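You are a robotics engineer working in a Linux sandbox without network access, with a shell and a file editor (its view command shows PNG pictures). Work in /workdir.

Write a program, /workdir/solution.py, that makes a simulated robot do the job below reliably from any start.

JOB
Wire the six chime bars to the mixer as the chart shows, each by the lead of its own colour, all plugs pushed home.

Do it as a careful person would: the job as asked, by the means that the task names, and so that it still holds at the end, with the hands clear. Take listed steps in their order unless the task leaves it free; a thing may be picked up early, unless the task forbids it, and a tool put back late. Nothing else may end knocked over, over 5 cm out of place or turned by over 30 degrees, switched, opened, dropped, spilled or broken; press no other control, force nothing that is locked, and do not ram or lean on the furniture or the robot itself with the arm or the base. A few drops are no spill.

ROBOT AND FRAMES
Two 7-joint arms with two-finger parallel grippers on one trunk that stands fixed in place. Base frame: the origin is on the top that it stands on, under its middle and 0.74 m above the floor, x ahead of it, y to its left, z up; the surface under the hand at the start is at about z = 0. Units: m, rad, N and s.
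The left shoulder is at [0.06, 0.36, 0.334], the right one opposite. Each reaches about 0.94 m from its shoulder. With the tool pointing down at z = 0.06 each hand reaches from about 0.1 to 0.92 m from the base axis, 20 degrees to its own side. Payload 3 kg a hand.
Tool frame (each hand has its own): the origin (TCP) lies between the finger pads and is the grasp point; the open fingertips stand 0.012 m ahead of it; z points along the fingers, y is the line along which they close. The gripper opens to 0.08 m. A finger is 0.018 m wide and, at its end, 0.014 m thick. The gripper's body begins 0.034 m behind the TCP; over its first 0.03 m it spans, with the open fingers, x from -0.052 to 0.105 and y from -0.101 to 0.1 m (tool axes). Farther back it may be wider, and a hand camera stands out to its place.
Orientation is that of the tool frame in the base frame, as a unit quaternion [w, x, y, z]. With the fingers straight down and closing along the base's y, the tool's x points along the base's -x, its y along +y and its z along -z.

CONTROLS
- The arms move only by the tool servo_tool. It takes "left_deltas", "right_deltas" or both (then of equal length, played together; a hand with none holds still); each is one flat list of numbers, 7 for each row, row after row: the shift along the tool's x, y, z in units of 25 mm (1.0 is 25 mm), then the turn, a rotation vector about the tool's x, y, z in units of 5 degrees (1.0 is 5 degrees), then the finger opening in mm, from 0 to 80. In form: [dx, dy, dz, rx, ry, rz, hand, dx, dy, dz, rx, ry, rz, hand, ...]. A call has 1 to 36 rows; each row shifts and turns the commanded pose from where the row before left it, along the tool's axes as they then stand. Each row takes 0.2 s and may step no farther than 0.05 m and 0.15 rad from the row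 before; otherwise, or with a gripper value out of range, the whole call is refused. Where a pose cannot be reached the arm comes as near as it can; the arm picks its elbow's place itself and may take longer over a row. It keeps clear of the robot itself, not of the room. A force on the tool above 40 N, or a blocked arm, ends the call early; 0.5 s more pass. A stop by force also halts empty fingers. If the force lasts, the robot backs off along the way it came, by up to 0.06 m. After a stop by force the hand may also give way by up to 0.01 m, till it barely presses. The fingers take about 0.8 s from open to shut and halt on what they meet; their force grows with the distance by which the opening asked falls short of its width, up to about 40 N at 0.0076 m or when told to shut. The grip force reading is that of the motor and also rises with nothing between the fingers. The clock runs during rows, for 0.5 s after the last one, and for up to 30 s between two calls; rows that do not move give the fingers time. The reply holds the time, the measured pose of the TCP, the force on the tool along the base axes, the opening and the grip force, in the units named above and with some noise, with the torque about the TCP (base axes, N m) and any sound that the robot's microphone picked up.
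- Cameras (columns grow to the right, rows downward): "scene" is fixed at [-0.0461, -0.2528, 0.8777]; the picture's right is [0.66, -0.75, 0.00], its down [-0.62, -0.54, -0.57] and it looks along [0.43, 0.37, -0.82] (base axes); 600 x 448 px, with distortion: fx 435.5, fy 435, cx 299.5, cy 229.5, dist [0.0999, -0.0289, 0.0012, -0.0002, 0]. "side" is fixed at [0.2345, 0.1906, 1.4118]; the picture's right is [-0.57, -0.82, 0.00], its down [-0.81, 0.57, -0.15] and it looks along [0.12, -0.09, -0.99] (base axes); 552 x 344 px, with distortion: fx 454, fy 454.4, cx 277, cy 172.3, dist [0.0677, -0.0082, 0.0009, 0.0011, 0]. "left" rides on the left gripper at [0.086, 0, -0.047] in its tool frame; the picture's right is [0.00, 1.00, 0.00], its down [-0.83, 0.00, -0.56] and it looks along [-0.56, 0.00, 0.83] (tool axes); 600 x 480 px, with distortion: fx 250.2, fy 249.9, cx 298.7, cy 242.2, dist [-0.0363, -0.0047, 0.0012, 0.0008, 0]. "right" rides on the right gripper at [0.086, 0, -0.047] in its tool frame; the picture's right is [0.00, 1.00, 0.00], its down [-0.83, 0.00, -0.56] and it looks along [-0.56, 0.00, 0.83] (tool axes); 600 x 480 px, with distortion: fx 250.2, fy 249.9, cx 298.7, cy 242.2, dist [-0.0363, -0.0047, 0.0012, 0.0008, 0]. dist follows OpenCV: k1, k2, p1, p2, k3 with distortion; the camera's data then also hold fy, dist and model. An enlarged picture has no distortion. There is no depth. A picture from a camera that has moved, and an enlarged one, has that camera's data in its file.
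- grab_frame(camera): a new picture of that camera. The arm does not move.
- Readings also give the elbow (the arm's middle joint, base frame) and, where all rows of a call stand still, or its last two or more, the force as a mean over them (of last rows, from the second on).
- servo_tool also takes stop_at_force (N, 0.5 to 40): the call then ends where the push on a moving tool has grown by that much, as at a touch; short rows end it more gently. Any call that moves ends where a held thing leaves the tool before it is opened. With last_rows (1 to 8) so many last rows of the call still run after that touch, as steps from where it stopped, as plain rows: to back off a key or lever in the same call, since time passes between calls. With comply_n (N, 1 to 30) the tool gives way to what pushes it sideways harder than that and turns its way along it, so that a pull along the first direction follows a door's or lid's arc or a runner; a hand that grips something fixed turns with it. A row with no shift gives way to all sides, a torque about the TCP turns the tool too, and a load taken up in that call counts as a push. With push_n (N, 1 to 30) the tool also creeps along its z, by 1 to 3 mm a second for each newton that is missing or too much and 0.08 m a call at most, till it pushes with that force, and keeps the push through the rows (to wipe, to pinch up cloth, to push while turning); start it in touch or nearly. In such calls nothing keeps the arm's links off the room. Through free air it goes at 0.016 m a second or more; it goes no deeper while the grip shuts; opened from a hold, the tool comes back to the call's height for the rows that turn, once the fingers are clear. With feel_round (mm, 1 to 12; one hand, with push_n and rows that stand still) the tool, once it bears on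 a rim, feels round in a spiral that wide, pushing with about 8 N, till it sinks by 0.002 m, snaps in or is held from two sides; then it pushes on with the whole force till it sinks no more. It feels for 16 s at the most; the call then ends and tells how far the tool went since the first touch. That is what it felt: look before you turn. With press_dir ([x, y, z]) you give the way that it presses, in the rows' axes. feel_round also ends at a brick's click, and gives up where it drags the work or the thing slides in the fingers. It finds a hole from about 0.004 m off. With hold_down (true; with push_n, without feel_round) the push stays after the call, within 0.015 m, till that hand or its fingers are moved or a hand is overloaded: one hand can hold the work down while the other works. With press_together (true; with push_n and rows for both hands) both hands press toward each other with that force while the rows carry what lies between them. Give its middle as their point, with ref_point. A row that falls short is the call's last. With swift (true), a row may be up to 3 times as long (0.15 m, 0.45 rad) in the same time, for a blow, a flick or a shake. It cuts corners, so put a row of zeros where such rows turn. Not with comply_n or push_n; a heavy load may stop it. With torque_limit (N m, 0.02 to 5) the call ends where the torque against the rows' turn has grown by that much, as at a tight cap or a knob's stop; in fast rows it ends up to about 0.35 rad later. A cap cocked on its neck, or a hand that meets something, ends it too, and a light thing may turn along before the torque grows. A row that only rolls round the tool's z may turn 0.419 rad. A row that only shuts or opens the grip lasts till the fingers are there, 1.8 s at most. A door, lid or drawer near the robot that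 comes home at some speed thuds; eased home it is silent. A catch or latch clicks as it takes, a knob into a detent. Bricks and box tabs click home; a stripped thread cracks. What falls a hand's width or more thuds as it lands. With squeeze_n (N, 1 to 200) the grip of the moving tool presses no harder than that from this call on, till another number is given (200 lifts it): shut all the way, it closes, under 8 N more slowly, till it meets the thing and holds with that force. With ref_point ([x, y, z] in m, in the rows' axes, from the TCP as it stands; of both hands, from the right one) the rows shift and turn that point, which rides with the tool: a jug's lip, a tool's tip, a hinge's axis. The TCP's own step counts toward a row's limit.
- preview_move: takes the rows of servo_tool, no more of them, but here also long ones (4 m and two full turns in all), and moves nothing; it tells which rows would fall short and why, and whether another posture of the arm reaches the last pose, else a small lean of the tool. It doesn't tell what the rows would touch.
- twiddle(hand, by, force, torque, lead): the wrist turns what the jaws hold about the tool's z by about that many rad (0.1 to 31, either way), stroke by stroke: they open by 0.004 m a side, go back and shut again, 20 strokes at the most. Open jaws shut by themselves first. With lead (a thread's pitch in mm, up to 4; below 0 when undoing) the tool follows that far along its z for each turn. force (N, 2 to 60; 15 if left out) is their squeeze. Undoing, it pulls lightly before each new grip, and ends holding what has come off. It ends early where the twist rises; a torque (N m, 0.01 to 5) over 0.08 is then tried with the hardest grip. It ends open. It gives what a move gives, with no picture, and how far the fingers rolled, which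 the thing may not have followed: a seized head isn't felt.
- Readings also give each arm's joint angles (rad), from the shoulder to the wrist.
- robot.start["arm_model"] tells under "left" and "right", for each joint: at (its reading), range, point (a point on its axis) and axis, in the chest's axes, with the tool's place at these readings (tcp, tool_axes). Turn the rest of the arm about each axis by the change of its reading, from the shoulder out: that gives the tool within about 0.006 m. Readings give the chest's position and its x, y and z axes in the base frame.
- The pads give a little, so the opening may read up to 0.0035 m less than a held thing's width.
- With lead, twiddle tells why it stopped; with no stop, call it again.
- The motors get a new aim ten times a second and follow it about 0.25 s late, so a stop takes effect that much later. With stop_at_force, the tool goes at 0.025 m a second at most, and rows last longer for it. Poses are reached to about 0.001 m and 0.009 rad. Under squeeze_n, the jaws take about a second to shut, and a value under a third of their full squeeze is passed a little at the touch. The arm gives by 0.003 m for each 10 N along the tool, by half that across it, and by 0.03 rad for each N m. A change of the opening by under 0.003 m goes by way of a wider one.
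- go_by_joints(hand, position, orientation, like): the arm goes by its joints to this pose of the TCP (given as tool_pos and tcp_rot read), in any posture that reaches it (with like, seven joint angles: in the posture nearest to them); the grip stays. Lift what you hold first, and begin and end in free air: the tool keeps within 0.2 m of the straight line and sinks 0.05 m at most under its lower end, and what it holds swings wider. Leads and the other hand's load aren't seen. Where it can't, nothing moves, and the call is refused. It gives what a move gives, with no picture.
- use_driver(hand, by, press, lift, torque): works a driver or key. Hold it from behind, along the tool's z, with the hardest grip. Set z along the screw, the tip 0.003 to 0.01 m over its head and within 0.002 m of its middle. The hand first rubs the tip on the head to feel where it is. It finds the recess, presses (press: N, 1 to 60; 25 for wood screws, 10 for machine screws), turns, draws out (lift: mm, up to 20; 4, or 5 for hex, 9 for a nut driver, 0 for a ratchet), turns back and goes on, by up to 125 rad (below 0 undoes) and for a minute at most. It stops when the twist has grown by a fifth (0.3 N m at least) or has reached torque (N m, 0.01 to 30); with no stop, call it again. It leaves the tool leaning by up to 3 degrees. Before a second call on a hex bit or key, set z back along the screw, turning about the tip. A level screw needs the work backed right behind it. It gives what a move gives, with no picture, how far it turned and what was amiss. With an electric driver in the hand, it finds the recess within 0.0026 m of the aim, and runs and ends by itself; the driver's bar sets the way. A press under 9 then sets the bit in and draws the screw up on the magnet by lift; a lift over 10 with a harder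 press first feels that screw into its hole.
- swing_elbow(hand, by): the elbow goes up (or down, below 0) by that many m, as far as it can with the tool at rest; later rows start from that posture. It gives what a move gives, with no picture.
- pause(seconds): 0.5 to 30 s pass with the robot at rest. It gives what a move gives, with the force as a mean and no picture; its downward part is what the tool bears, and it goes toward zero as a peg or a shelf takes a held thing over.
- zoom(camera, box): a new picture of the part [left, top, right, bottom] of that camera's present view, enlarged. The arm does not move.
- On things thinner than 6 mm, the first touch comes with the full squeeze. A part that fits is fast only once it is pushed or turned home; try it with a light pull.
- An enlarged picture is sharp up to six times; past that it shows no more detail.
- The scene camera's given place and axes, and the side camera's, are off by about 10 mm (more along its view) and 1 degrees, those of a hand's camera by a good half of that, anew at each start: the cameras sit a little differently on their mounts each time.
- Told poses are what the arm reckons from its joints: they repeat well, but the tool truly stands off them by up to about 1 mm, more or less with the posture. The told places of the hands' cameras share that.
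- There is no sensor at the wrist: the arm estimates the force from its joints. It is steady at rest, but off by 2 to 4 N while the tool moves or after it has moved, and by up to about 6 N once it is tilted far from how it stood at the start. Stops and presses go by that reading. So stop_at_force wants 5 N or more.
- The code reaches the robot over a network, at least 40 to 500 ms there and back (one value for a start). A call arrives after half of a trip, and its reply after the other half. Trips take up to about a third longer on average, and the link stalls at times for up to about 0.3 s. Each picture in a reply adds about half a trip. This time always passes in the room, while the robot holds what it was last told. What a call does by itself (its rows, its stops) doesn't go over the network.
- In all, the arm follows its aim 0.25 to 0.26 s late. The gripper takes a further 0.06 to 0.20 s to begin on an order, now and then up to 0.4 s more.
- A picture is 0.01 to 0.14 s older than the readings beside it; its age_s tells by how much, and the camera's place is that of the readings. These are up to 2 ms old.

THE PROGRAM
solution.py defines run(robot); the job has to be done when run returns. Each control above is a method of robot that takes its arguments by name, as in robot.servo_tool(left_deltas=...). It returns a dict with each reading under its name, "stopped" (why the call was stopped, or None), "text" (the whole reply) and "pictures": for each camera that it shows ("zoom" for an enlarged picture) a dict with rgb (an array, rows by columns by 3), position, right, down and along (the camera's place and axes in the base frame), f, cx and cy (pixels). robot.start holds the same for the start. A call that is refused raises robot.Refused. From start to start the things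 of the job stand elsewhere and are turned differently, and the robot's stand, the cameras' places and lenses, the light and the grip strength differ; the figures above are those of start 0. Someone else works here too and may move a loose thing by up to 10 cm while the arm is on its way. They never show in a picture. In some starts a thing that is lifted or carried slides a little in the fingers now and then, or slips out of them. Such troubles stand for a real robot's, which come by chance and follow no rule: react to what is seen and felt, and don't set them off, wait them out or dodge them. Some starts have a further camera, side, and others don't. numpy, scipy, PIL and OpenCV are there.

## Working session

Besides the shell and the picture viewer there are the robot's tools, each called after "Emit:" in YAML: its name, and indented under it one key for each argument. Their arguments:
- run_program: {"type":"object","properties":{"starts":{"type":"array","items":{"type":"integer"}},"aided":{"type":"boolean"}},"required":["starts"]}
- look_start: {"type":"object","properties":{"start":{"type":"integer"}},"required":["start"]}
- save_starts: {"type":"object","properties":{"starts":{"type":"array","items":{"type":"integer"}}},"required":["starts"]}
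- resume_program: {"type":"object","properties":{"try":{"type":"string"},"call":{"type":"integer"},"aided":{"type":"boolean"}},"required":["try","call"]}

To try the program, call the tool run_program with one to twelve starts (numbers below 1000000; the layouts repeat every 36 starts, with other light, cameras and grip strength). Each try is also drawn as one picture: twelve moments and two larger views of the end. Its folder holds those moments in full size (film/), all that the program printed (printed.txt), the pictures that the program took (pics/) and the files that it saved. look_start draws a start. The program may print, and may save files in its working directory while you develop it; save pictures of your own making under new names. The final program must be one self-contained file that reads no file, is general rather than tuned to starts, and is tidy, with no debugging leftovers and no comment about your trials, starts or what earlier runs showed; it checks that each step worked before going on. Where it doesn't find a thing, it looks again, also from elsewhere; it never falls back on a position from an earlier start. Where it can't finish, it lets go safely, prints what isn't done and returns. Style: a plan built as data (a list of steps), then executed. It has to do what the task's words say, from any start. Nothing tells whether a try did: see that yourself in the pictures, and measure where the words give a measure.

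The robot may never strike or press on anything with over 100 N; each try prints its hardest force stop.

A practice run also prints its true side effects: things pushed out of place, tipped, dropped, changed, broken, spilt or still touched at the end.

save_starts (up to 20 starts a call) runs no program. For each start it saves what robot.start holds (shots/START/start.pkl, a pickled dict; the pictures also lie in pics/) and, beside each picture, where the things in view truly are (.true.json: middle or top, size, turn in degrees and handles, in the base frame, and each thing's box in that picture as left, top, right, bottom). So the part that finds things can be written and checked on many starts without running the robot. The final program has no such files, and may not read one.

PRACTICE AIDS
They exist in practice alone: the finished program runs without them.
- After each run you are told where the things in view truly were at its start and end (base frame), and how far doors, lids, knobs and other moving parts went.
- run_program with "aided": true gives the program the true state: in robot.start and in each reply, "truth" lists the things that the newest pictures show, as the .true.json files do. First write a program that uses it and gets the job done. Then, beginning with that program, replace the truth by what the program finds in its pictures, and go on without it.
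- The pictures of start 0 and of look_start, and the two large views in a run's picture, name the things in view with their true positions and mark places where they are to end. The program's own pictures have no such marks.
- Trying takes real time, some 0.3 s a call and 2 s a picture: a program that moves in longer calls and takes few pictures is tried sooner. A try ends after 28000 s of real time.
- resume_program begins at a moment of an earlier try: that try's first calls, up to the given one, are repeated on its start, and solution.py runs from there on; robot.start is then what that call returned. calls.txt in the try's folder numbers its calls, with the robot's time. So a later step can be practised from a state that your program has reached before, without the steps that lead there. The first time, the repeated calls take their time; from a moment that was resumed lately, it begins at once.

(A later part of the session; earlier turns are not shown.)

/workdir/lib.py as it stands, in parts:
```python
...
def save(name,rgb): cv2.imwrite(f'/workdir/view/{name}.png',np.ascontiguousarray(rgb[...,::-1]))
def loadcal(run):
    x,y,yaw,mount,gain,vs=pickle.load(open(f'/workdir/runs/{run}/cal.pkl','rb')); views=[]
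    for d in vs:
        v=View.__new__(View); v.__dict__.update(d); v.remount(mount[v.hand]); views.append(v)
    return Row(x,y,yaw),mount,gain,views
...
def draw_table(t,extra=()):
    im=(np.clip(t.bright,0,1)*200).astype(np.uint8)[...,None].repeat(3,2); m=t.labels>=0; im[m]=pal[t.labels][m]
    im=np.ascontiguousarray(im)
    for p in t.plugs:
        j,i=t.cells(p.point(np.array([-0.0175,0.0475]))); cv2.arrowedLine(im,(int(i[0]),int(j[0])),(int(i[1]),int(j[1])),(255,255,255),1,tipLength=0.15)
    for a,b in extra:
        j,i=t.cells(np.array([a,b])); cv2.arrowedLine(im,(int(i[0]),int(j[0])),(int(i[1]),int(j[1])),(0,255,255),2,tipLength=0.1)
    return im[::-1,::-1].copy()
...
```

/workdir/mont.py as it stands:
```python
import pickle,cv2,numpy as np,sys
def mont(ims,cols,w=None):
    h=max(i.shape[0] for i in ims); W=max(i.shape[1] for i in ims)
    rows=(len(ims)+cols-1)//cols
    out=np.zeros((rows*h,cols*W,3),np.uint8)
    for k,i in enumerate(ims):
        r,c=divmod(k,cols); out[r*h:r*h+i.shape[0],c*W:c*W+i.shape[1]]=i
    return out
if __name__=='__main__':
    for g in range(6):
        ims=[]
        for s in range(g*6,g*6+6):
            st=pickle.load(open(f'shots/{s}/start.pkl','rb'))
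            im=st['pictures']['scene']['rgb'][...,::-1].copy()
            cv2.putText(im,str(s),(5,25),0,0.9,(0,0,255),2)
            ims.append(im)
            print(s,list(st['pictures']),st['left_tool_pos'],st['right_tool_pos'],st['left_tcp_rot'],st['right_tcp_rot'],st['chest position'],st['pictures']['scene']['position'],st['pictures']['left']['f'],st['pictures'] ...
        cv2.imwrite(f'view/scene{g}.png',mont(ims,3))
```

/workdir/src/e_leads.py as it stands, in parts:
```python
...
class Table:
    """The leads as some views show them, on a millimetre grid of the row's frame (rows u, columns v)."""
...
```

```bash
cd /workdir && cat src/c_arm.py src/d_row.py
```

```text
# ---------------------------------------------------------------- arms

class Chain:
    """Kinematics of one arm."""

    def __init__(self, model, chest_at, chest_axes):
        frame = np.array(chest_axes, float).T
        self.rest = np.array(model["at"], float)
        self.low, self.high = np.array(model["range"], float).T
        self.points = np.array(model["point"]) @ frame.T + chest_at
        self.spins = np.array([unit(a) for a in model["axis"]]) @ frame.T
        self.tcp = frame @ model["tcp"] + chest_at
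        self.tool = frame @ np.array(model["tool_axes"], float).T

    def forward(self, joints):
        """Tool position and axes, and a point and the direction of each joint's axis."""
        steps = Rotation.from_rotvec(self.spins * (joints - self.rest)[:, None]).as_matrix()
        axes, shift, points, spins = np.eye(3), np.zeros(3), [], []
        for point, spin, step in zip(self.points, self.spins, steps):
            points.append(axes @ point + shift)
            spins.append(axes @ spin)
            shift = shift + axes @ (point - step @ point)
            axes = axes @ step
        return axes @ self.tcp + shift, axes @ self.tool, np.array(points), np.array(spins)

    def solve(self, position, axes, margin=0.05):
        """Joint angles with the elbow up that reach a pose clear of their limits; or None."""
        offset = position - self.points[0]
        azimuth = np.arctan2(offset[1], offset[0])
        sign = np.sign(self.spins[0, 2])
        twist = sign * (azimuth - np.arctan2(-axes[1, 0], -axes[0, 0]))
        middle = (self.low[6] + self.high[6]) / 2
        liked = np.array([sign * azimuth, 0.0, 0.0, 2.2, 0.0, 1.0, middle + wrap(twist - middle)])
        low, high = self.low + margin, self.high - margin
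        joints = np.clip(liked, low, high)
        for count in range(60):
            at, now, points, spins = self.forward(joints)
            error = np.r_[position - at, 0.3 * Rotation.from_matrix(axes @ now.T).as_rotvec()]
            if np.abs(error).max() < 3e-4:
                return joints if abs(joints[2]) < 1.3 and abs(joints[4]) < 2.0 else None
            jacobian = np.r_[np.cross(spins, at - points).T, 0.3 * spins.T]
            weight = np.array([1.0, 1.0, 0.3, 1.0, 1.0, 1.0, 1.0])
            for _ in range(2):
                step = weight * (jacobian.T @ np.linalg.solve(jacobian * weight @ jacobian.T + 1e-4 * np.eye(6), error))
                weight = np.where(((joints <= low) & (step < 0)) | ((joints >= high) & (step > 0)), 0.0, weight)
            joints = np.clip(joints + step * min(1.0, 0.4 / (np.abs(step).max() + 1e-12)), low, high)
        return None


class Rig:
    """The robot: its moves and its hand cameras."""

    def __init__(self, robot):
        self.robot, self.reading = robot, robot.start
        start = robot.start
        self.chain = {h: Chain(start["arm_model"][h], np.array(start["chest position"]), start["chest axes"])
                      for h in HANDS}
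        self.lens = {h: start["pictures"][h] for h in HANDS}
        self.aim = {h: self.pose(h) for h in HANDS}
        self.opening = {h: min(80.0, 1000 * start[h + "_grip_width"]) for h in HANDS}
        self.mount = {h: np.zeros(6) for h in HANDS}
        self.gain = {h: white_gain(start["pictures"][h]["rgb"]) for h in HANDS}

    def pose(self, hand):
        w, x, y, z = self.reading[hand + "_tcp_rot"]
        return np.array(self.reading[hand + "_tool_pos"], float), Rotation.from_quat([x, y, z, w]).as_matrix()

    def joints(self, hand):
        return np.array(self.reading[hand + "_joint angles"], float)

    def width(self, hand):
        return self.reading[hand + "_grip_width"]

    def force(self, hand):
        return np.array(self.reading[hand + "_wrist_force"], float)

    def rows(self, hand, way, stride, swing):
        at, axes = self.aim[hand]
        rows = []
        for goal, goal_axes in way:
            spin = Rotation.from_matrix(axes.T @ goal_axes).as_rotvec()
            count = max(1, int(np.ceil(max(np.linalg.norm(goal - at) / stride, np.linalg.norm(spin) / swing))))
            for _ in range(count):
                rows.append([*(axes.T @ (goal - at) / count / 0.025), *(np.degrees(spin / count) / 5), self.opening[hand]])
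                axes = axes @ turn(spin / count)
            at = goal
        return rows

    def play(self, hand, rows, **options):
        for first in range(0, len(rows), 36):
            flat = [float(value) for row in rows[first:first + 36] for value in row]
            try:
                self.reading = self.robot.servo_tool(**{hand + "_deltas": flat}, **options)
            except self.robot.Refused as refusal:
                raise Setback(f"a move of the {hand} hand was refused: {refusal}")
            if self.reading["stopped"]:
                self.aim[hand] = self.pose(hand)
                return False
        return True

    def move(self, hand, *way, stride=0.04, swing=0.13, opening=None, rest=0, **options):
        """Straight lines through the poses of way; tells whether the hand got to the last."""
        if opening is not None:
            self.opening[hand] = opening
        still = [[0] * 6 + [self.opening[hand]]] * rest
        if not self.play(hand, self.rows(hand, way, stride, swing) + still, **options):
            return False
        if way:
            self.aim[hand] = way[-1]
        (at, axes), (goal, goal_axes) = self.pose(hand), self.aim[hand]
        if np.linalg.norm(at - goal) > 0.008 or Rotation.from_matrix(axes.T @ goal_axes).magnitude() > 0.06:
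            self.aim[hand] = at, axes
            return False
        return True

    def grip(self, hand, opening):
        self.move(hand, opening=opening, rest=1)

    def swing_to(self, hand, position, axes):
        """Go to a pose through free air by the joints, in a posture with the elbow up."""
        joints = self.chain[hand].solve(position, axes)
        if joints is None:
            return False
        x, y, z, w = Rotation.from_matrix(axes).as_quat()
        try:
            self.reading = self.robot.go_by_joints(hand=hand, position=position.tolist(),
                                                   orientation=[float(k) for k in (w, x, y, z)], like=joints.tolist())
        except self.robot.Refused:
            return False
        arrived = not self.reading["stopped"] and np.linalg.norm(self.pose(hand)[0] - position) < 0.008
        self.aim[hand] = (position, axes) if arrived else self.pose(hand)
        return arrived

    def settle(self, seconds=0.5):
        self.reading = self.robot.pause(seconds=seconds)

    def look(self, hand):
        return View(self.robot.grab_frame(camera=hand)["pictures"][hand], hand, self.mount[hand])

    def camera(self, hand, pose=None):
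        """What the hand's camera would see from a pose, without taking a picture."""
        at, axes = pose or self.pose(hand)
        right, down, along = CAMERA_AXES @ axes.T
        told = dict(self.lens[hand], position=at + axes @ CAMERA_AT, right=right, down=down, along=along)
        return View(told, hand, self.mount[hand])

    def zoom(self, hand, points, margin=8):
        """An enlarged picture of the part of the hand's view that holds these points."""
        camera = self.camera(hand)
        size = np.array(camera.rgb.shape[1::-1])
        pixels = camera.project(np.reshape(points, (-1, 3)))
        low, high = np.clip(pixels.min(0) - margin, 0, size), np.clip(pixels.max(0) + margin, 0, size)
        half = size / 2 * np.clip(((high - low) / size).max(), 1 / 6, 0.98)
        middle = np.clip((low + high) / 2, half, size - half)
        box = [int(round(k)) for k in (*(middle - half), *(middle + half))]
        return View(self.robot.zoom(camera=hand, box=box)["pictures"]["zoom"], hand, self.mount[hand])


def view_pose(target, distance, yaw, elevation, above=8.0):
    """Tool pose whose camera looks down at target by elevation degrees, and shows it clear of the fingers."""
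    axes = attitude(yaw, np.radians(56 - elevation + above))
    sight = np.cos(np.radians(elevation)) * heading(yaw) - np.sin(np.radians(elevation)) * UP
    return target - distance * sight - axes @ CAMERA_AT, axes


# ---------------------------------------------------------------- the row and the chart

def search_row(view, gain):
    """The row's place from the colours of its bars and its dark mixer, and how well it fits (0 to 1)."""
    labels = paint_labels(view.rgb, gain)
    dark = ((view.rgb * gain).max(2) < 0.42) & (labels < 0)
    maps = np.stack([labels == k for k in range(6)] + [dark, ~dark & (labels < 0)]).astype(np.float32)
    model = [(u, v + side * across, z, k) for k, v in enumerate(BAR_V) for side in (-1, 1)
             for u, across, z in ((0, 0.012, 0.03), (0, 0.012, 0.048), (0.07, 0.02, 0.055))]
    model += [(u, v, ROW_TOP, 6) for u in (0.036, 0.066) for v in (-0.105, -0.07, 0, 0.07, 0.105)]
    model += [(0.004, v, 0, 7) for v in (-0.137, 0.137)] + [(0.115, v, ROW_TOP, 7) for v in (-0.04, 0, 0.04)]
    model = np.array(model)
    height, width = labels.shape
    best, fit = np.array([0.45, 0.0, 0.0]), 0.0
    for reach, step, blur in (((0.22, 0.4, 1.1), (0.015, 0.015, 0.06), 4.0), ((0.03, 0.03, 0.1), (0.003, 0.003, 0.01), 1.2)):
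        soft = ndimage.gaussian_filter(maps, (0, blur, blur))
        xs, ys, yaws = (b + np.arange(-r, r + s / 2, s) for b, r, s in zip(best, reach, step))
        origins = np.stack(np.meshgrid(xs, ys, [0.0]), -1).reshape(-1, 1, 3)
        fit = 0.0
        for yaw in yaws:
            pixels = view.project(origins + model[:, :3] @ turn([0, 0, yaw]).T).round().astype(int)
            i, j = pixels[..., 0].clip(0, width - 1), pixels[..., 1].clip(0, height - 1)
            inside = (i == pixels[..., 0]) & (j == pixels[..., 1])
            score = (soft[model[:, 3].astype(int), j, i] * inside).mean(1)
            if score.max() > fit:
                best, fit = np.r_[origins[score.argmax(), 0, :2], yaw], score.max()
    return Row(*best), fit


def mixer_marks(row):
    return {"lamp": row.to_base(LAMP_U, INPUT_V, ROW_TOP), "ring": row.to_base(0.0, INPUT_V, SOCKET_Z)}


def mixer_corners(row):
    return row.to_base(*np.meshgrid([-0.015, 0.085], [-0.125, 0.125], [0.015, ROW_TOP]))


def sight_marks(view, row):
    """The pixels of the mixer's lamps and socket rings, as (view, kind, index, pixel)."""
    ahead, left = row.axes[:, 0], row.axes[:, 1]
    sightings = []
    for kind, down, normal in (("lamp", ahead, UP), ("ring", UP, -ahead)):
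        marks = mixer_marks(row)[kind]
        if unit(view.at - marks.mean(0)) @ normal < 0.4:
            continue
        step, reach = 0.0005, 0.04
        points = plane_points(marks.mean(0), left, down, (-0.15, 0.15), (-0.055, 0.055), step)
        scores = ndimage.maximum_filter(mark_scores(view, points, step, kind), 7)
        n, best = int(reach / step), (0.0, None)
        for slant in np.arange(-0.08, 0.081, 0.02):
            for scale in (0.94, 0.97, 1.0, 1.03, 1.06):
                offsets = np.c_[INPUT_V * scale, INPUT_V * slant]
                cells = ((offsets + [0.15, 0.055]) / step).round().astype(int)
                total = sum(scores[j - n:j + n + 1, i - n:i + n + 1] for i, j in cells) / 6
                shift, score = best_peak(total)
                if score > best[0]:
                    best = score, offsets + (shift - n) * step
        if best[0] < 0.5:
            continue
        for index, (across, along) in enumerate(best[1]):
            found = find_mark(view, marks.mean(0) + across * left + along * down, left, down, kind, 0.004)
            if found is not None:
                sightings.append((view, kind, index, view.project(found)))
    return sightings


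def fit_cameras(sightings, row, mounts):
    """The row's place and both cameras' mounts that explain the sightings, and the sightings' errors."""
    views = list({id(s[0]): s[0] for s in sightings}.values())

    def errors(x):
        marks = mixer_marks(Row(*x[:3]))
        for view in views:
            view.remount(x[3:9] if view.hand == "left" else x[9:])
        return np.array([view.project(marks[kind][index]) - pixel for view, kind, index, pixel in sightings])

    spread = np.tile([0.007] * 3 + [0.01] * 3, 2)
    start = np.r_[row.x, row.y, row.yaw, mounts["left"], mounts["right"]]
    x = least_squares(lambda x: np.r_[errors(x).ravel(), 0.5 * x[3:] / spread], start, x_scale=0.01, loss="soft_l1").x
    return Row(*x[:3]), {"left": x[3:9], "right": x[9:]}, np.linalg.norm(errors(x), axis=1)


def glyph(ink):
    """A figure cut out of its picture, stretched to a standard size and normalised."""
    rows, columns = np.nonzero(ink > 0.5)
    cut = ink[rows.min():rows.max() + 1, columns.min():columns.max() + 1].astype(np.float32)
    shape = cv2.GaussianBlur(cv2.resize(cut, (24, 32), interpolation=cv2.INTER_AREA), (0, 0), 1.0).ravel()
    return unit(shape - shape.mean() + 1e-9)


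def mixer_figures(view, row):
    """The figures 1 to 6 that are printed over the mixer's inputs."""
    figures = []
    for v in INPUT_V:
        points = plane_points(row.to_base(0, v, 0.0535), -row.axes[:, 1], -UP, (-0.011, 0.011), (-0.0088, 0.011), 0.00025)
        grey = view.sample(points).min(2).astype(np.float32)
        low, high = np.percentile(grey, [30, 95])
        ink = np.clip((grey - low) / max(high - low, 1.0), 0, 1)
        parts, count = ndimage.label(ink > 0.5)
        if not count:
            raise Setback("the mixer's figures can't be seen")
        largest = parts == 1 + np.bincount(parts.ravel())[1:].argmax()
        figures.append(glyph(ink * ndimage.binary_dilation(largest, iterations=2)))
    return np.array(figures)


def chart_points(row, step):
    """A grid on a plane that leans behind the mixer as the chart does."""
    up_the_board = row.axes @ [np.sin(0.35), 0, np.cos(0.35)]
    return plane_points(row.to_base(0.15, 0, 0.08), -row.axes[:, 1], -up_the_board, (-0.26, 0.26), (-0.3, 0.02), step)


def read_chart(view, gain, row, figures):
    """For each colour the mixer input (0 to 5) that its line on the chart leads to."""
    image = view.sample(chart_points(row, 0.0005))
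    labels = paint_labels(image, gain)
    grey = image.max(2).astype(np.float32)
    paper = cv2.morphologyEx(grey, cv2.MORPH_CLOSE, np.ones((31, 31), np.uint8))
    ink = np.clip((paper - grey) / (0.7 * paper + 1), 0, 1) * (labels < 0)
    _, parts, boxes, _ = cv2.connectedComponentsWithStats((ink > 0.5).astype(np.uint8))
    fits = []
    for k, colour in enumerate(COLOURS):
        count, tags, stats, _ = cv2.connectedComponentsWithStats((labels == k).astype(np.uint8))
        if count < 2:
            raise Setback(f"no {colour} line on the chart")
        rows, columns = np.nonzero(tags == 1 + (stats[1:, 2] * (stats[1:, 4] > 2000)).argmax())
        edge, level = columns.max(), np.mean(np.percentile(rows, [5, 95]))
        last = None
        for part in np.argsort(boxes[:, 0]):
            x, y, w, h, _ = boxes[part]
            if 22 < h < 80 and w < 3 * h and edge - 3 <= x < edge + (260 if last is None else 45) and abs(y + h / 2 - level) < h / 3:
                last, edge, level = part, x + w, y + h / 2
        if last is None:
            raise Setback(f"no text at the chart's {colour} line")
        fits.append(figures @ glyph(ink * ndimage.binary_dilation(parts == last, iterations=2)))
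    fits = np.array(fits)
    inputs = linear_sum_assignment(-fits)[1]
    if fits[np.arange(6), inputs].min() < 0.6 or np.any(fits.argmax(1) != inputs):
        raise Setback("the chart's figures are unclear")
    return dict(zip(COLOURS, inputs.tolist()))
```

```bash
cd /workdir && cat src/e_leads.py src/f_scene.py src/dev.py
```

```text
# ---------------------------------------------------------------- the leads

@dataclass
class Plug:
    """A plug by the middle of its barrel and the direction of its pin."""
    colour: int
    centre: np.ndarray
    axis: np.ndarray
    score: float = 1.0

    @property
    def yaw(self):
        return float(np.arctan2(self.axis[1], self.axis[0]))

    @property
    def rise(self):
        return float(np.arcsin(self.axis[2]))

    def point(self, ahead):
        return self.centre + np.multiply.outer(ahead, self.axis)


def silhouette(view, points, grow):
    """Mask of the pixels that a convex body with these corners covers."""
    mask = np.zeros(view.rgb.shape[:2], np.uint8)
    hull = cv2.convexHull(np.clip(view.project(np.reshape(points, (-1, 3))), -9999, 9999).round().astype(np.int32))
    cv2.fillConvexPoly(mask, hull, 1)
    cv2.polylines(mask, [hull], True, 1, 2 * grow + 1)
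    return mask > 0


def lead_labels(view, gain, row):
    """Colour labels of a view without the painted bars."""
    labels = paint_labels(view.rgb, gain)
    for k, v in enumerate(BAR_V):
        box = row.to_base(*np.meshgrid([0, ROW_DEPTH], [v - BAR_HALF, v + BAR_HALF], [0, 0.056]))
        labels[silhouette(view, box, 2) & (labels == k)] = -1
    return labels


def barrel_template(angle):
    """Masks of a barrel seen from above and of the strips beside it, on a millimetre grid."""
    j, i = np.mgrid[-24:25, -24:25]
    along, across = np.abs(j * np.cos(angle) + i * np.sin(angle)), np.abs(i * np.cos(angle) - j * np.sin(angle))
    body = np.clip(18 - along, 0, 1) * np.clip(7 - across, 0, 1)
    beside = np.clip(18 - along, 0, 1) * np.clip(across - 8.5, 0, 1) * np.clip(13.5 - across, 0, 1)
    return (body / body.sum()).astype(np.float32), (beside / beside.sum()).astype(np.float32)


class Table:
    """The leads as some views show them, on a millimetre grid of the row's frame (rows u, columns v)."""
    STEP = 0.001
    ANGLES = np.radians(np.arange(0, 180, 5))
    TEMPLATES = [barrel_template(angle) for angle in ANGLES]

    def __init__(self, row, views, gain, us, vs, level=None):
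        self.row, self.corner = row, np.array([us[0], vs[0]])
        u, v = np.meshgrid(np.arange(*us, self.STEP), np.arange(*vs, self.STEP), indexing="ij")
        on_row = (u > 0.004) & (np.abs(v) < ROW_HALF + 0.04)
        self.height = np.where(on_row, ROW_TOP + BARREL_RADIUS, 0.006) if level is None else np.full(u.shape, level)
        points = row.to_base(u, v, self.height)
        self.labels = np.full(u.shape, -1, np.int8)
        self.bright = np.zeros(u.shape, np.float32)
        self.seen = np.zeros(u.shape, bool)
        for view in views:
            fresh = view.shows(points) & ~self.seen
            self.labels[fresh] = view.sample(points, lead_labels(view, gain, row), cv2.INTER_NEAREST)[fresh]
            self.bright[fresh] = (view.sample(points) * gain).max(2)[fresh]
            self.seen |= fresh
        self.plugs = [plug for colour in range(6) for plug in self.find_plugs(colour)]

    def cells(self, points):
        cells = ((self.row.to_row(points)[..., :2] - self.corner) / self.STEP).round().astype(int)
        return cells[..., 0].clip(0, self.seen.shape[0] - 1), cells[..., 1].clip(0, self.seen.shape[1] - 1)

    def place(self, j, i):
        u, v = self.corner + self.STEP * np.array([j, i])
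        return self.row.to_base(u, v, self.height[int(round(j)), int(round(i))] + 0.001)

    def find_plugs(self, colour):
        """The barrels of a colour, the best fitting first."""
        own = np.pad(self.labels == colour, 50).astype(np.float32)
        hidden = np.pad((self.labels >= 0) & (self.labels != colour), 50).astype(np.float32)
        thick = cv2.blur(own, (11, 11)) > 0.72
        plugs = []
        for j, i in cv2.connectedComponentsWithStats(thick.astype(np.uint8))[3][1:, ::-1].round().astype(int):
            part = np.s_[j - 40:j + 41, i - 40:i + 41]
            scores = np.array([cv2.matchTemplate(own[part] + 0.6 * hidden[part], body, cv2.TM_CCORR)
                               - 0.7 * cv2.matchTemplate(own[part], beside, cv2.TM_CCORR) for body, beside in self.TEMPLATES])
            weights = np.clip(scores - scores.max() + 0.03, 0, None)
            k, dj, di = np.nonzero(weights)
            weights = weights[k, dj, di]
            angle = np.angle(np.sum(weights * np.exp(2j * self.ANGLES[k]))) / 2
            at = np.array([j - 66 + np.average(dj, weights=weights), i - 66 + np.average(di, weights=weights)])
            if scores.max() > 0.6 and np.all((at >= 0) & (at < np.array(self.seen.shape) - 1)):
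                plug = Plug(colour, self.place(*at), heading(self.row.yaw + angle), float(scores.max()))
                plugs.append(max((plug, replace(plug, axis=-plug.axis)), key=self.tail_score))
        plugs.sort(key=lambda plug: plug.centre[2] * 4 - plug.score - 0.2 * self.tail_score(plug))
        return [p for n, p in enumerate(plugs) if all(np.linalg.norm(p.centre - q.centre) > 0.016 for q in plugs[:n])][:2]

    def strip(self, plug, ahead, aside):
        """The cells of a rectangle that is laid out along a plug."""
        along = heading(plug.yaw)
        return self.cells(plane_points(plug.centre, along, np.cross(UP, along), ahead, aside, self.STEP))

    def tail_score(self, plug):
        """How much the rear end of a barrel looks like one: a black sleeve, then its cable."""
        sleeve = self.strip(plug, (-0.026, -0.019), (-0.003, 0.003))
        dark = np.clip((0.4 - self.bright[sleeve]) / 0.2, 0, 1) * self.seen[sleeve] * (self.labels[sleeve] < 0)
        cable = self.labels[self.strip(plug, (-0.046, -0.030), (-0.005, 0.005))] == plug.colour
        return dark.mean() + cable.any(0).mean()


def barrel_outline(plug, view):
    """Points of the barrel's outline in a view, as (ahead, angle, tangent), in the frame that is given with them."""
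    sight = view.at - plug.centre
    ahead = sight @ plug.axis
    toward = unit(sight - ahead * plug.axis)
    edge = np.arccos(min(0.99, BARREL_RADIUS / (sight @ toward)))
    half = BARREL_LENGTH / 2
    marks = [(s, side * edge, 0) for side in (-1, 1) for s in np.linspace(-half, half, 14)[1:-1]]
    for end in (-half, half):
        arc = np.linspace(edge, 2 * np.pi - edge, 13) if ahead / end > 1 else np.linspace(-edge, edge, 13)
        marks += [(end, angle, 1) for angle in arc[1:-1]]
    s, angle, on_rim = np.array(marks).T
    radial = np.outer(np.cos(angle), toward) + np.outer(np.sin(angle), np.cross(plug.axis, toward))
    tangents = np.where(on_rim[:, None] > 0, np.cross(plug.axis, radial), plug.axis)
    return plug.point(s) + BARREL_RADIUS * radial, tangents


def paint_share(rgb, gain, colour):
    """How much of a lead colour each pixel holds: about 1 on the barrel, about 0 elsewhere."""
    hsv = cv2.cvtColor(cv2.GaussianBlur(rgb.astype(np.float32) * gain, (0, 0), 1.0), cv2.COLOR_RGB2HSV)
    off = np.abs((hsv[..., 0] - HUES[colour] + 180) % 360 - 180)
    near = np.clip((17 if colour < 3 else 45) - off, 0, 6) / 6
    vivid = np.clip((hsv[..., 1] - SATURATIONS[colour]) / 0.3 + 0.4, 0, 1)
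    return (near * vivid * np.clip(hsv[..., 1] * hsv[..., 2] / 0.06 - 1, 0, 1)).astype(np.float32)


def outline_edges(plug, view, share, reach):
    """Outline points of the barrel, with the picture's nearest colour edges and their normals."""
    points, tangents = barrel_outline(plug, view)
    pixels = view.project(points)
    normals = (view.project(points + 1e-4 * tangents) - pixels) @ [[0, 1], [-1, 0]]
    normals *= (np.sign(np.sum(normals * (pixels - view.project(plug.centre)), 1)) / np.linalg.norm(normals, axis=1))[:, None]
    scale = view.focal[0] / np.linalg.norm(plug.centre - view.at)
    offsets = np.arange(-reach - 0.002, reach + 0.002, 0.0001)
    probes = (pixels[:, None] + normals[:, None] * offsets[:, None] * scale).astype(np.float32)
    profile = cv2.remap(share, probes[..., 0], probes[..., 1], cv2.INTER_LINEAR)
    drop = ndimage.correlate1d(profile, np.r_[np.ones(12), 0, -np.ones(12)] / 12, axis=1, mode="nearest")[:, 20:-20]
    best = (drop * (1 - 0.3 * (offsets[20:-20] / reach) ** 2)).argmax(1)
    found = (drop[np.arange(len(best)), best] > 0.3) & view.shows(points)
    edges = pixels + normals * (offsets[20:-20][best] * scale)[:, None]
    return points[found], edges[found], normals[found] / scale, len(points)


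def fit_barrel(plug, views, gain, spread, prior=None):
    """The plug whose barrel best fits the colour edges of the views; its score is the share of the outline found.

    spread gives the likely errors of the prior: ahead, aside, up, in yaw and in rise."""
    prior = prior or plug
    shares = [paint_share(view.rgb, gain, plug.colour) for view in views]
    aside = unit(np.cross(UP, prior.axis))
    frame = np.array([prior.axis, aside, np.cross(prior.axis, aside)])

    def posed(x):
        return prior.centre + x[:3] @ frame, turn(x[3] * frame[2] - x[4] * frame[1])

    x = np.r_[frame @ (plug.centre - prior.centre), np.arcsin(frame[1:] @ plug.axis)]
    for reach in (0.005, 0.003, 0.002, 0.0012):
        centre, spin = posed(x)
        plug = replace(plug, centre=centre, axis=spin @ prior.axis)
        edges = [outline_edges(plug, view, share, reach) for view, share in zip(views, shares)]

        def errors(x):
            new_centre, new_spin = posed(x)
            return np.concatenate([np.sum((view.project((points - centre) @ spin @ new_spin.T + new_centre) - pixels) * normals, 1)
                                   for view, (points, pixels, normals, _) in zip(views, edges)])

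        x = least_squares(lambda x: np.r_[errors(x) / (reach / 4), 0.5 * x / spread], x, x_scale=spread, loss="cauchy").x
    centre, spin = posed(x)
    return Plug(plug.colour, centre, spin @ prior.axis, float(np.sum(np.abs(errors(x)) < 0.0007) / sum(e[3] for e in edges)))


# ---------------------------------------------------------------- looking round

class Workplace:
    """What the robot knows of the table, and the ways in which it finds that out."""

    def __init__(self, robot):
        self.rig = Rig(robot)
        self.row = self.inputs = self.table = None
        self.hand = None
        self.sightings, self.figures = [], None

    def raise_hands(self):
        for hand in HANDS:
            at, axes = self.rig.pose(hand)
            self.rig.move(hand, (np.r_[at[:2], max(at[2] + 0.03, 0.40)], axes))

    def find_row(self):
        """Both hands look down from over the table; where the row isn't in view, they look from farther back."""
        rig = self.rig
        order = HANDS if rig.pose("left")[0][1] + rig.pose("right")[0][1] < 0 else HANDS[::-1]
        for x, y, z, pitch in ((0.36, 0.2, 0.42, -0.15), (0.34, 0.26, 0.55, 0.0), (0.40, 0.17, 0.5, -0.3)):
            for hand in order:
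                rig.swing_to(hand, np.array([x, y * SIDE[hand], z]), attitude(0, pitch))
            rig.settle()
            found = []
            for hand in HANDS:
                view = rig.look(hand)
                rig.gain[hand] = white_gain(view.rgb[:260])
                found.append((*search_row(view, rig.gain[hand]), hand))
            self.row, fit, hand = max(found, key=lambda f: f[1])
            if fit > 0.6 and self.sight_mixer(hand, 15) >= 4:
                return
        raise Setback("the row of bars wasn't found")

    def sight_mixer(self, hand, margin=8):
        """Refines the row's place and the cameras' mounts by one more picture; tells how many marks it added."""
        view = self.rig.zoom(hand, mixer_corners(self.row), margin)
        new = sight_marks(view, self.row)
        while len(new) >= 4:
            row, mounts, errors = fit_cameras(self.sightings + new, self.row, self.rig.mount)
            if errors.max() < 3.5:
                self.row, self.rig.mount, self.sightings = row, mounts, self.sightings + new
                return len(new)
            new.pop(int(errors[len(self.sightings):].argmax()))
        return 0

    def park(self, hand):
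        """Folds an arm up high, out of the other's way, and within the table's edges."""
        shoulder = self.rig.chain[hand].points[0] * [1, 1, 0]
        spots = [(shoulder + 0.33 * heading(yaw) + 0.55 * UP, attitude(yaw)) for yaw in np.arange(-1.0, 1.01, 0.1)]

        def badness(spot):
            u, v, _ = self.row.to_row(spot[0])
            return 9 * max(0, u - 0.04) + 9 * max(0, abs(v) - 0.56) - SIDE[hand] * v

        self.rise(hand)
        spot = min(spots, key=badness)
        if np.linalg.norm(self.rig.pose(hand)[0] - spot[0]) > 0.02 and not self.rig.swing_to(hand, *spot):
            raise Setback(f"the {hand} arm can't be parked")

    def rise(self, hand, height=0.14):
        at, axes = self.rig.aim[hand]
        if at[2] < height - 0.005:
            self.rig.move(hand, (np.r_[at[:2], height], axes))

    def go(self, hand, position, axes):
        """Brings a hand to a pose in free air, with the other one out of its way."""
        if self.hand != hand:
            self.park(OTHER[hand])
            self.hand = hand
        self.rise(hand)
        if not self.rig.swing_to(hand, position, axes):
            raise Setback(f"the {hand} hand didn't get to {np.round(position, 2)}")

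    def calibrate(self, hand):
        """Looks at the mixer from several sides, until the camera's mount is known."""
        good = 0
        for distance, yaw, elevation in ((0.27, -0.65, 50), (0.25, 0.55, 45), (0.23, 0, 36), (0.28, -0.3, 42), (0.28, 0.3, 55)):
            pose = view_pose(self.row.to_base(0.02, 0, 0.045), distance, self.row.yaw + yaw * SIDE[hand], elevation)
            if self.rig.chain[hand].solve(*pose) is not None:
                self.go(hand, *pose)
                self.rig.settle()
                good += self.sight_mixer(hand) >= 9
            if good == 3:
                return
        if good < 2:
            raise Setback(f"the {hand} camera couldn't be calibrated")

    def read_chart(self):
        for hand, yaw in ((self.hand, 0.0), (self.hand, 0.25), (OTHER[self.hand], -0.25)):
            try:
                self.go(hand, *view_pose(self.row.to_base(0.02, 0, 0.045), 0.23, self.row.yaw + yaw, 36))
                self.rig.settle()
                figures = mixer_figures(self.rig.zoom(hand, mixer_corners(self.row)), self.row)
                self.go(hand, *view_pose(self.row.to_base(0.2, 0, 0.2), 0.42, self.row.yaw + yaw, 30, 12))
                self.rig.settle()
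                view = self.rig.zoom(hand, chart_points(self.row, 0.02))
                self.inputs = read_chart(view, self.rig.gain[hand], self.row, figures)
                return
            except Setback as setback:
                print(setback)
        raise Setback("the chart couldn't be read")

    def survey(self, across=0.0, hand=None):
        """Maps the leads from high over the table."""
        hand, row = hand or self.hand, self.row
        poses = [view_pose(row.to_base(-0.17, across, 0), 0.43, row.yaw + yaw, 88, 14) for yaw in (0, np.pi)]
        poses = [pose for pose in poses if self.rig.chain[hand].solve(*pose) is not None]
        if not poses:
            raise Setback(f"the {hand} hand can't get over the table")
        self.go(hand, *min(poses, key=lambda pose: abs(self.rig.chain[hand].solve(*pose)[6] - self.rig.joints(hand)[6])))
        self.rig.settle()
        views = [self.rig.zoom(hand, row.to_base(*np.meshgrid([-0.37, 0.115], [across - 0.02 * side, across + 0.46 * side], [0])))
                 for side in (1, -1)]
        self.rig.gain[hand] = white_gain(np.stack([view.rgb for view in views]))
        self.table = Table(row, views, self.rig.gain[hand], (-0.46, 0.11), (-0.6, 0.6))
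        return self.table

# ---- development recorder
import pickle, time, traceback
class Recorder:
    def __init__(s, robot):
        s._r = robot; s.start = robot.start; s.Refused = robot.Refused; s.log = []; s.n = 0
    def __getattr__(s, name):
        f = getattr(s._r, name)
        def call(**k):
            t = time.time()
            try:
                r = f(**k)
            except s._r.Refused as e:
                s.log.append((name, k, 'REFUSED ' + str(e), 0)); print('  # refused', name, e); raise
            s.n += 1
            slim = dict(r); slim['pictures'] = {c: {a: b for a, b in p.items() if a != 'rgb'} for c, p in r.get('pictures', {}).items()}
            s.log.append((name, k, slim, time.time() - t))
            if 'clock' in r:
                extra = [l for l in r['text'].split('\n') if not l.startswith(('clock', 'left_', 'right_', 'chest', 'left joints', 'right joints', 'stops so far'))]
                if extra: print('  #', s.n, r['clock'], name, ' | '.join(extra)[:400])
            return r
        return call
pal=np.array([[255,0,0],[255,128,0],[255,255,0],[0,200,0],[0,80,255],[190,0,255],[0,0,0]],np.uint8)
def dump_table(t,extra=(),tag=''):
    im=(np.clip(t.bright,0,1)*200).astype(np.uint8)[...,None].repeat(3,2); m=t.labels>=0; im[m]=pal[t.labels][m]
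    im=np.ascontiguousarray(im)
    for p in t.plugs:
        j,i=t.cells(p.point(np.array([-0.0175,0.0475]))); cv2.arrowedLine(im,(int(i[0]),int(j[0])),(int(i[1]),int(j[1])),(255,255,255),1,tipLength=0.15)
    for a,b in extra:
        j,i=t.cells(np.array([a,b])); cv2.arrowedLine(im,(int(i[0]),int(j[0])),(int(i[1]),int(j[1])),(0,255,255),2,tipLength=0.1)
    cv2.imwrite('map%03d%s.png'%(REC.n,tag),im[::-1,::-1,::-1])
_run = run
def run(robot):
    global REC
    REC = rec = Recorder(robot); t = time.time()
    try:
        _run(rec)
    finally:
        start = dict(robot.start); start['pictures'] = {c: {a: b for a, b in p.items() if a != 'rgb'} for c, p in start['pictures'].items()}
        pickle.dump((start, rec.log), open('log.pkl', 'wb'))
        print('real time %.0f, in calls %.0f' % (time.time() - t, sum(l[3] for l in rec.log)))
```

```bash
cd /workdir && cat lib.py && cat exp/e6.py
```

```text
import pickle, json, glob, os, numpy as np, cv2
from mont import mont
exec(''.join(open(f'/workdir/src/{n}').read() for n in sorted(os.listdir('/workdir/src')) if n[1]=='_' and n.endswith('.py')))
def start(s): return pickle.load(open(f'/workdir/shots/{s}/start.pkl','rb'))
def picture(path):
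    d=json.load(open(path.replace('.png','.json'))); d['rgb']=cv2.imread(path)[...,::-1].copy(); return d
def save(name,rgb): cv2.imwrite(f'/workdir/view/{name}.png',np.ascontiguousarray(rgb[...,::-1]))
def loadcal(run):
    x,y,yaw,mount,gain,vs=pickle.load(open(f'/workdir/runs/{run}/cal.pkl','rb')); views=[]
    for d in vs:
        v=View.__new__(View); v.__dict__.update(d); v.remount(mount[v.hand]); views.append(v)
    return Row(x,y,yaw),mount,gain,views
pal=np.array([[255,0,0],[255,128,0],[255,255,0],[0,200,0],[0,80,255],[190,0,255],[0,0,0]],np.uint8)
def draw_table(t,extra=()):
    im=(np.clip(t.bright,0,1)*200).astype(np.uint8)[...,None].repeat(3,2); m=t.labels>=0; im[m]=pal[t.labels][m]
    im=np.ascontiguousarray(im)
    for p in t.plugs:
        j,i=t.cells(p.point(np.array([-0.0175,0.0475]))); cv2.arrowedLine(im,(int(i[0]),int(j[0])),(int(i[1]),int(j[1])),(255,255,255),1,tipLength=0.15)
    for a,b in extra:
        j,i=t.cells(np.array([a,b])); cv2.arrowedLine(im,(int(i[0]),int(j[0])),(int(i[1]),int(j[1])),(0,255,255),2,tipLength=0.1)
    return im[::-1,::-1].copy()
def truth_plugs(s):
    out={}
    for f in glob.glob(f'/workdir/shots/{s%36}/pics/*.true.json'):
        for t in json.load(open(f))['things']:
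            if 'plug' in t['name']: out[tuple(t['centre'])]=COLOURS.index(t['name'].split()[0])
    return out
def tip_pose(row,u,v,z,lean,flip):
    axes=attitude(row.yaw+np.pi,-lean) if flip else attitude(row.yaw,lean)
    corner=axes@np.array([-0.009 if flip else 0.009,0,FINGERTIP])
    return row.to_base(u,v,z)-corner,axes
def stroke(w,hand,u0,v,u1,lean,flip,lean1=None):
    rig,row=w.rig,w.row
    a=tip_pose(row,u0,v,0.012,lean,flip)
    w.go(hand,a[0]+0.12*UP,a[1])
    print('down',rig.move(hand,(a[0]+0.06*UP,a[1]),opening=0),rig.move(hand,a,stride=0.01,stop_at_force=8),end=' ')
    rig.move(hand,tip_pose(row,u0,v,-0.004,lean,flip),stride=0.002,stop_at_force=6)
    at,ax=rig.pose(hand); z=(at+ax@np.array([-0.009 if flip else 0.009,0,FINGERTIP]))[2]
    print('touch z %.4f'%z,rig.force(hand),end=' ')
    rig.move(hand,tip_pose(row,u0,v,z+0.0012,lean,flip))
    ok=rig.move(hand,tip_pose(row,u1,v,z+0.0012,lean if lean1 is None else lean1,flip),stride=0.006,stop_at_force=15)
    print('stroke',ok,np.round(row.to_row(rig.pose(hand)[0]),3),rig.force(hand))
    rig.zoom(hand,[row.to_base(u1+a,v+b,0) for a in (-0.04,0.04) for b in (-0.06,0.06)])
    at,ax=rig.aim[hand]
    rig.move(hand,(at+row.axes[:,0]*0.006+0.004*UP,ax),(at+0.13*UP,ax))
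def run(robot):
    w=Workplace(robot); w.raise_hands(); w.find_row(); w.calibrate('right'); w.calibrate('left')
    rig,row=w.rig,w.row
    t=w.survey(); dump_table(t)
    for v in (0.137,-0.137):
        stroke(w,'left',-0.003,v,-0.06,np.radians(35),True)
    t=w.survey(); dump_table(t)
    for k in range(6):
        near=[p for p in t.plugs if row.to_row(p.centre)[0]>-0.105]
        if not near: break
        def gap(p):
            u,v,_=row.to_row(p.centre)
            for g in np.arange(0.012,-u-0.02,0.002):
                c=t.cells(plane_points(row.to_base(u+g,v,0),row.axes[:,0],row.axes[:,1],(-0.002,0.02),(-0.016,0.016),0.001))
                if (t.labels[c]<0).all(): return u+g
        near=[p for p in sorted(near,key=lambda p:row.to_row(p.centre)[0]) if gap(p) is not None]
        if not near: print('no gap'); break
        p=near[0]; v=row.to_row(p.centre)[1]; print(COLOURS[p.colour],np.round(row.to_row(p.centre),3),gap(p))
        flip=k%2==0
        stroke(w,'left',gap(p),v,-0.112,np.radians(30 if flip else 15),flip,None if flip else 0.03)
        t=w.survey(); dump_table(t)
```

```bash
cd /workdir && ls exp runs view | head -100 && cat exp/e4.py | head -80 && cat exp/e5.py | head -60
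```

```text
exp:
base.py
e1.py
e2.py
e3.py
e4.py
e5.py
e6.py
x0.npy
x1.npy

runs:
003_start8
004_start0
005_start0
006_start0
007_start36
007_start44
007_start60
008_start11
008_start13
008_start15
008_start16
008_start18
008_start19
008_start2
008_start22
008_start24
008_start30
008_start6
008_start7
009_start13
009_start15
009_start2
009_start6

view:
a.png
b.png
scene0.png
scene1.png
scene2.png
scene3.png
scene4.png
scene5.png
walls.png
def run(robot):
    rig=Rig(robot)
    for h,s in zip(HANDS,(1,-1)):
        p,R=rig.pose(h); rig.move(h,(np.r_[p[:2],max(p[2]+0.03,0.40)],R))
    order=HANDS if rig.pose('left')[0][1]+rig.pose('right')[0][1]<0 else HANDS[::-1]
    for h in order:
        print(h,rig.swing_to(h,np.array([0.36,0.2 if h=='left' else -0.2,0.42]),attitude(0,-0.15)))
    rig.settle()
    res=[]
    for h in HANDS:
        v=rig.look(h); rig.gain[h]=white_gain(v.rgb[:260]); res.append(search_row(v,rig.gain[h])); print(res[-1])
    row=max(res,key=lambda a:a[1])[0]
    S=[]
    for h in HANDS:
        S+=sight_marks(rig.zoom(h,mixer_corners(row),15),res[HANDS.index(h)][0]); print(len(S))
    row,rig.mount,err=fit_cameras(S,row,rig.mount); print(row,err.max())
    park={h:(np.array([0.25,0.5*s,0.42]) if h=='left' or row.yaw>-0.3 else np.array([0.12,-0.08,0.42])*0+np.array([0.2,-0.36,0.62]),attitude(0)) for h,s in zip(HANDS,(1,-1))}
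    park={h:(np.array([0.06,0.36*s,0.42])+0.33*heading(a),attitude(a)) for h,s,a in (('left',1,0.9),('right',-1,-0.9 if row.yaw>-0.3 else -2.2))}
    for h,o,s in (('left','right',1),('right','left',-1)):
        print('park',rig.swing_to(o,*park[o]))
        T=row.to_base(0.02,0,0.045)
        for dist,yaw,el in ((0.27,-0.65*s,50),(0.25,0.55*s,45),(0.23,0,36)):
            ok=rig.swing_to(h,*view_pose(T,dist,row.yaw+yaw,el)); rig.settle()
            v=rig.zoom(h,mixer_corners(row)); new=sight_marks(v,row); S+=new
            row,rig.mount,err=fit_cameras(S,row,rig.mount); print(h,ok,len(new),row,err.max().round(2),err.mean().round(2),rig.mount[h].round(4))
        figs=mixer_figures(v,row)
        ok=rig.swing_to(h,*view_pose(row.to_base(0.2,0,0.2),0.42,row.yaw,30,12)); rig.settle()
        v=rig.zoom(h,chart_points(row,0.02))
        try: print(ok,read_chart(v,rig.gain[h],row,figs))
        except Setback as e: print(ok,e)
        for sv in (s*0.2,):
            T=row.to_base(-0.16,sv,0)
            ok=rig.swing_to(h,*view_pose(T,0.42,row.yaw,88,14)); rig.settle(); print('survey',ok,rig.pose(h)[0],rig.joints(h))
            rig.look(h)
            for dv in (-0.15,0.15):
                rig.zoom(h,row.to_base(*np.meshgrid([-0.38,0.03],[sv+dv-0.17,sv+dv+0.17],[0])))
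        print('park',rig.swing_to(h,*park[h]))
    pickle.dump((row.x,row.y,row.yaw,rig.mount),open('cal.pkl','wb'))
def park_pose(rig,row,hand):
    side=1 if hand=='left' else -1
    best=None
    for az in np.arange(-1.0,1.01,0.1):
        at=rig.chain[hand].points[0]*[1,1,0]+0.33*heading(az)+0.55*UP
        u,v,_=row.to_row(at)
        if u<0.05 and abs(v)<0.58 and (best is None or side*v>best[0]): best=side*v,at,az
    if best is None: best=0,rig.chain[hand].points[0]*[1,1,0]+0.33*heading(row.yaw)+0.55*UP,row.yaw
    return best[1],attitude(best[2])
def run(robot):
    rig=Rig(robot)
    for h,s in zip(HANDS,(1,-1)):
        p,R=rig.pose(h); rig.move(h,(np.r_[p[:2],max(p[2]+0.03,0.40)],R))
    order=HANDS if rig.pose('left')[0][1]+rig.pose('right')[0][1]<0 else HANDS[::-1]
    for h in order:
        if not rig.swing_to(h,np.array([0.36,0.2 if h=='left' else -0.2,0.42]),attitude(0,-0.15)): print('look pose failed',h)
    rig.settle()
    res=[]
    for h in HANDS:
        v=rig.look(h); rig.gain[h]=white_gain(v.rgb[:260]); res.append(search_row(v,rig.gain[h]))
    row=max(res,key=lambda a:a[1])[0]
    S=[]
    for h in HANDS:
        S+=sight_marks(rig.zoom(h,mixer_corners(row),15),res[HANDS.index(h)][0])
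    row,rig.mount,err=fit_cameras(S,row,rig.mount); print([round(float(r[1]),2) for r in res],len(S))
    park={h:park_pose(rig,row,h) for h in HANDS}
    views=[]
    if not rig.swing_to('right',*park['right']): print('park failed')
    for h,o,s in (('left','right',1),('right','left',-1)):
        T=row.to_base(0.02,0,0.045); ns=[]
        for dist,yaw,el in ((0.27,-0.65*s,50),(0.25,0.55*s,45),(0.23,0,36)):
            ok=rig.swing_to(h,*view_pose(T,dist,row.yaw+yaw,el)); rig.settle()
            v=rig.zoom(h,mixer_corners(row)); new=sight_marks(v,row); S+=new; ns.append((ok,len(new)))
            row,rig.mount,err=fit_cameras(S,row,rig.mount)
        print(h,ns,err.max().round(2),err.mean().round(2))
        figs=mixer_figures(v,row)
        ok=rig.swing_to(h,*view_pose(row.to_base(0.2,0,0.2),0.42,row.yaw,30,12)); rig.settle()
        v=rig.zoom(h,chart_points(row,0.02))
        try: print(ok,list(read_chart(v,rig.gain[h],row,figs).values()))
        except Setback as e: print(ok,e)
        sv=s*0.12
        ok=rig.swing_to(h,*view_pose(row.to_base(-0.17,sv,0),0.45,row.yaw,88,14)); rig.settle()
        if not ok: print('survey pose failed')
        views.append(rig.look(h))
        for dv in (-0.22,0.22):
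            views.append(rig.zoom(h,row.to_base(*np.meshgrid([-0.38,0.08],[dv-0.25,dv+0.25],[0]))))
        if not rig.swing_to(h,*park[h]): print('park failed')
    print(np.round([row.x,row.y,row.yaw],4))
    pickle.dump((row.x,row.y,row.yaw,rig.mount,rig.gain,[v.__dict__ for v in views]),open('cal.pkl','wb'))
```

View /workdir/start0/pics/000_scene.png

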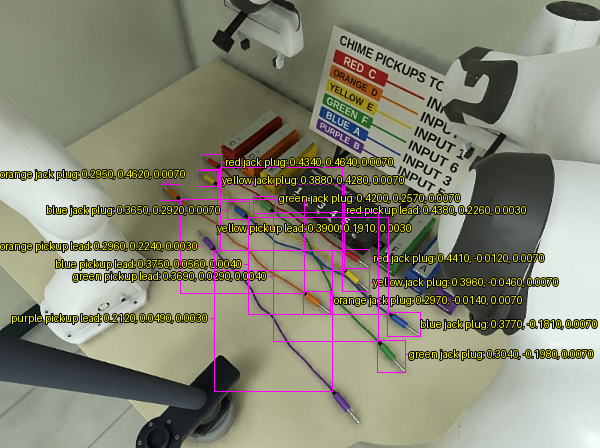

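```bash
cd /workdir && cat > /tmp/m.py <<'E'
from lib import *
ims=[]
for s in (2,6,7,8,11,13,15,16,18,19,22,30):
    row,mount,gain,views=loadcal(f'008_start{s}')
    t=Table(row,views[1:3],gain['left'],(-0.46,0.11),(-0.5,0.5))
    im=draw_table(t); cv2.putText(im,str(s),(10,40),0,1.2,(255,255,255),2)
    ims.append(cv2.resize(im,None,fx=0.6,fy=0.6,interpolation=cv2.INTER_AREA))
save('a',np.vstack([np.hstack(ims[i:i+3]) for i in range(0,12,3)]))
E
PYTHONPATH=. python3 /tmp/m.py; cat exp/e3.py | head -70
```

```text
def plugs(b,colour,truth):
    P=[np.array(t['centre']) for t in truth if t['name']==colour+' jack plug']
    C=np.array([t['corners'] for t in truth if t['name']==colour+' pickup lead'][0])
    out=[]
    for p in P:
        c=C[np.argmin(np.linalg.norm(C-p,axis=1))]; d=p-c; d[2]=0; d/=np.linalg.norm(d); out.append((p-0.0105*d,d))
    return sorted(out,key=lambda a:-a[0][1])
def scene(b,tag): return b.call('zoom',tag,camera='scene',box=[120,120,480,410])
def do(b,h,c,d,sock,tag,mode):
    yaw=np.degrees(np.arctan2(d[1],d[0])); g=c-0.005*d; g[2]=0.014
    b.move(h,[(g+[0,0,0.1],ori(yaw))],grip=30,still=1)
    b.call('grab_frame',tag+'_above',camera=h)
    b.move(h,[(g+[0,0,0.02],ori(yaw))],still=1)
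    b.move(h,[(g,ori(yaw))],step=0.01,still=1)
    b.call('grab_frame',tag+'_down',camera=h)
    b.move(h,[(g,ori(yaw))],grip=0,still=4)
    b.call('zoom',tag+'_held0',camera=h,box=[225,300,375,470])
    b.move(h,[(g+[0,0,0.06],ori(yaw))],step=0.02,still=1)
    scene(b,tag+'_s1')
    pre=np.array([0.46-0.0525-0.02,sock,0.042])
    b.move(h,[(pre+[-0.03,0,0.03],ori(0)),(pre,ori(0))],step=0.025,turn=0.1,still=2)
    b.move(h,[(pre,ori(0))],still=2)
    scene(b,tag+'_s2')
    b.call('grab_frame',tag+'_pre',camera=h)
    b.call('zoom',tag+'_prez',camera=h,box=[225,300,375,470])
    if mode==0:
        r=b.move(h,[(pre+[0.056,0,0],ori(0))],step=0.004,stop_at_force=25); print(r['text'])
    else:
        b.move(h,[(pre+[0.018,0,0],ori(0))],step=0.01)
        r=b.call('servo_tool',None,**{h+'_deltas':[0]*6+[0]},push_n=20,feel_round=4,press_dir=[-1,0,0]); print(r['text'])
    b.call('zoom',tag+'_in',camera=h,box=[225,300,375,470])
    r=b.move(h,[b.pose(h)],grip=24,still=3)
    p,R=b.pose(h)
    b.move(h,[(p+[0,0,0.06],R)],step=0.02,still=1)
    b.call('grab_frame',tag+'_after',camera=h)
    b.move(h,[([0.3,0.45 if h=='left' else -0.4,0.3],ori())])
    return scene(b,tag+'_s3')
def run(robot):
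    b=Bot(robot)
    b.move('left',[([0.35,0.45,0.3],ori())])
    b.move('right',[([0.35,-0.2,0.25],ori())])
    r=scene(b,'s0')
    P=plugs(b,'orange',r['truth']); print(P)
    r=do(b,'right',*P[1],0.1-0.0175,'A',0)
    P=plugs(b,'orange',r['truth']); print(P)
    r=do(b,'left',*P[0],0.35,'B',1)
    P=plugs(b,'orange',r['truth']); print(P)
    b.save()Traceback (most recent call last):
  File "/tmp/m.py", line 1, in <module>
    from lib import *
  File "/workdir/lib.py", line 1, in <module>
    import pickle, json, glob, os, numpy as np, cv2
ModuleNotFoundError: No module named 'cv2'
```

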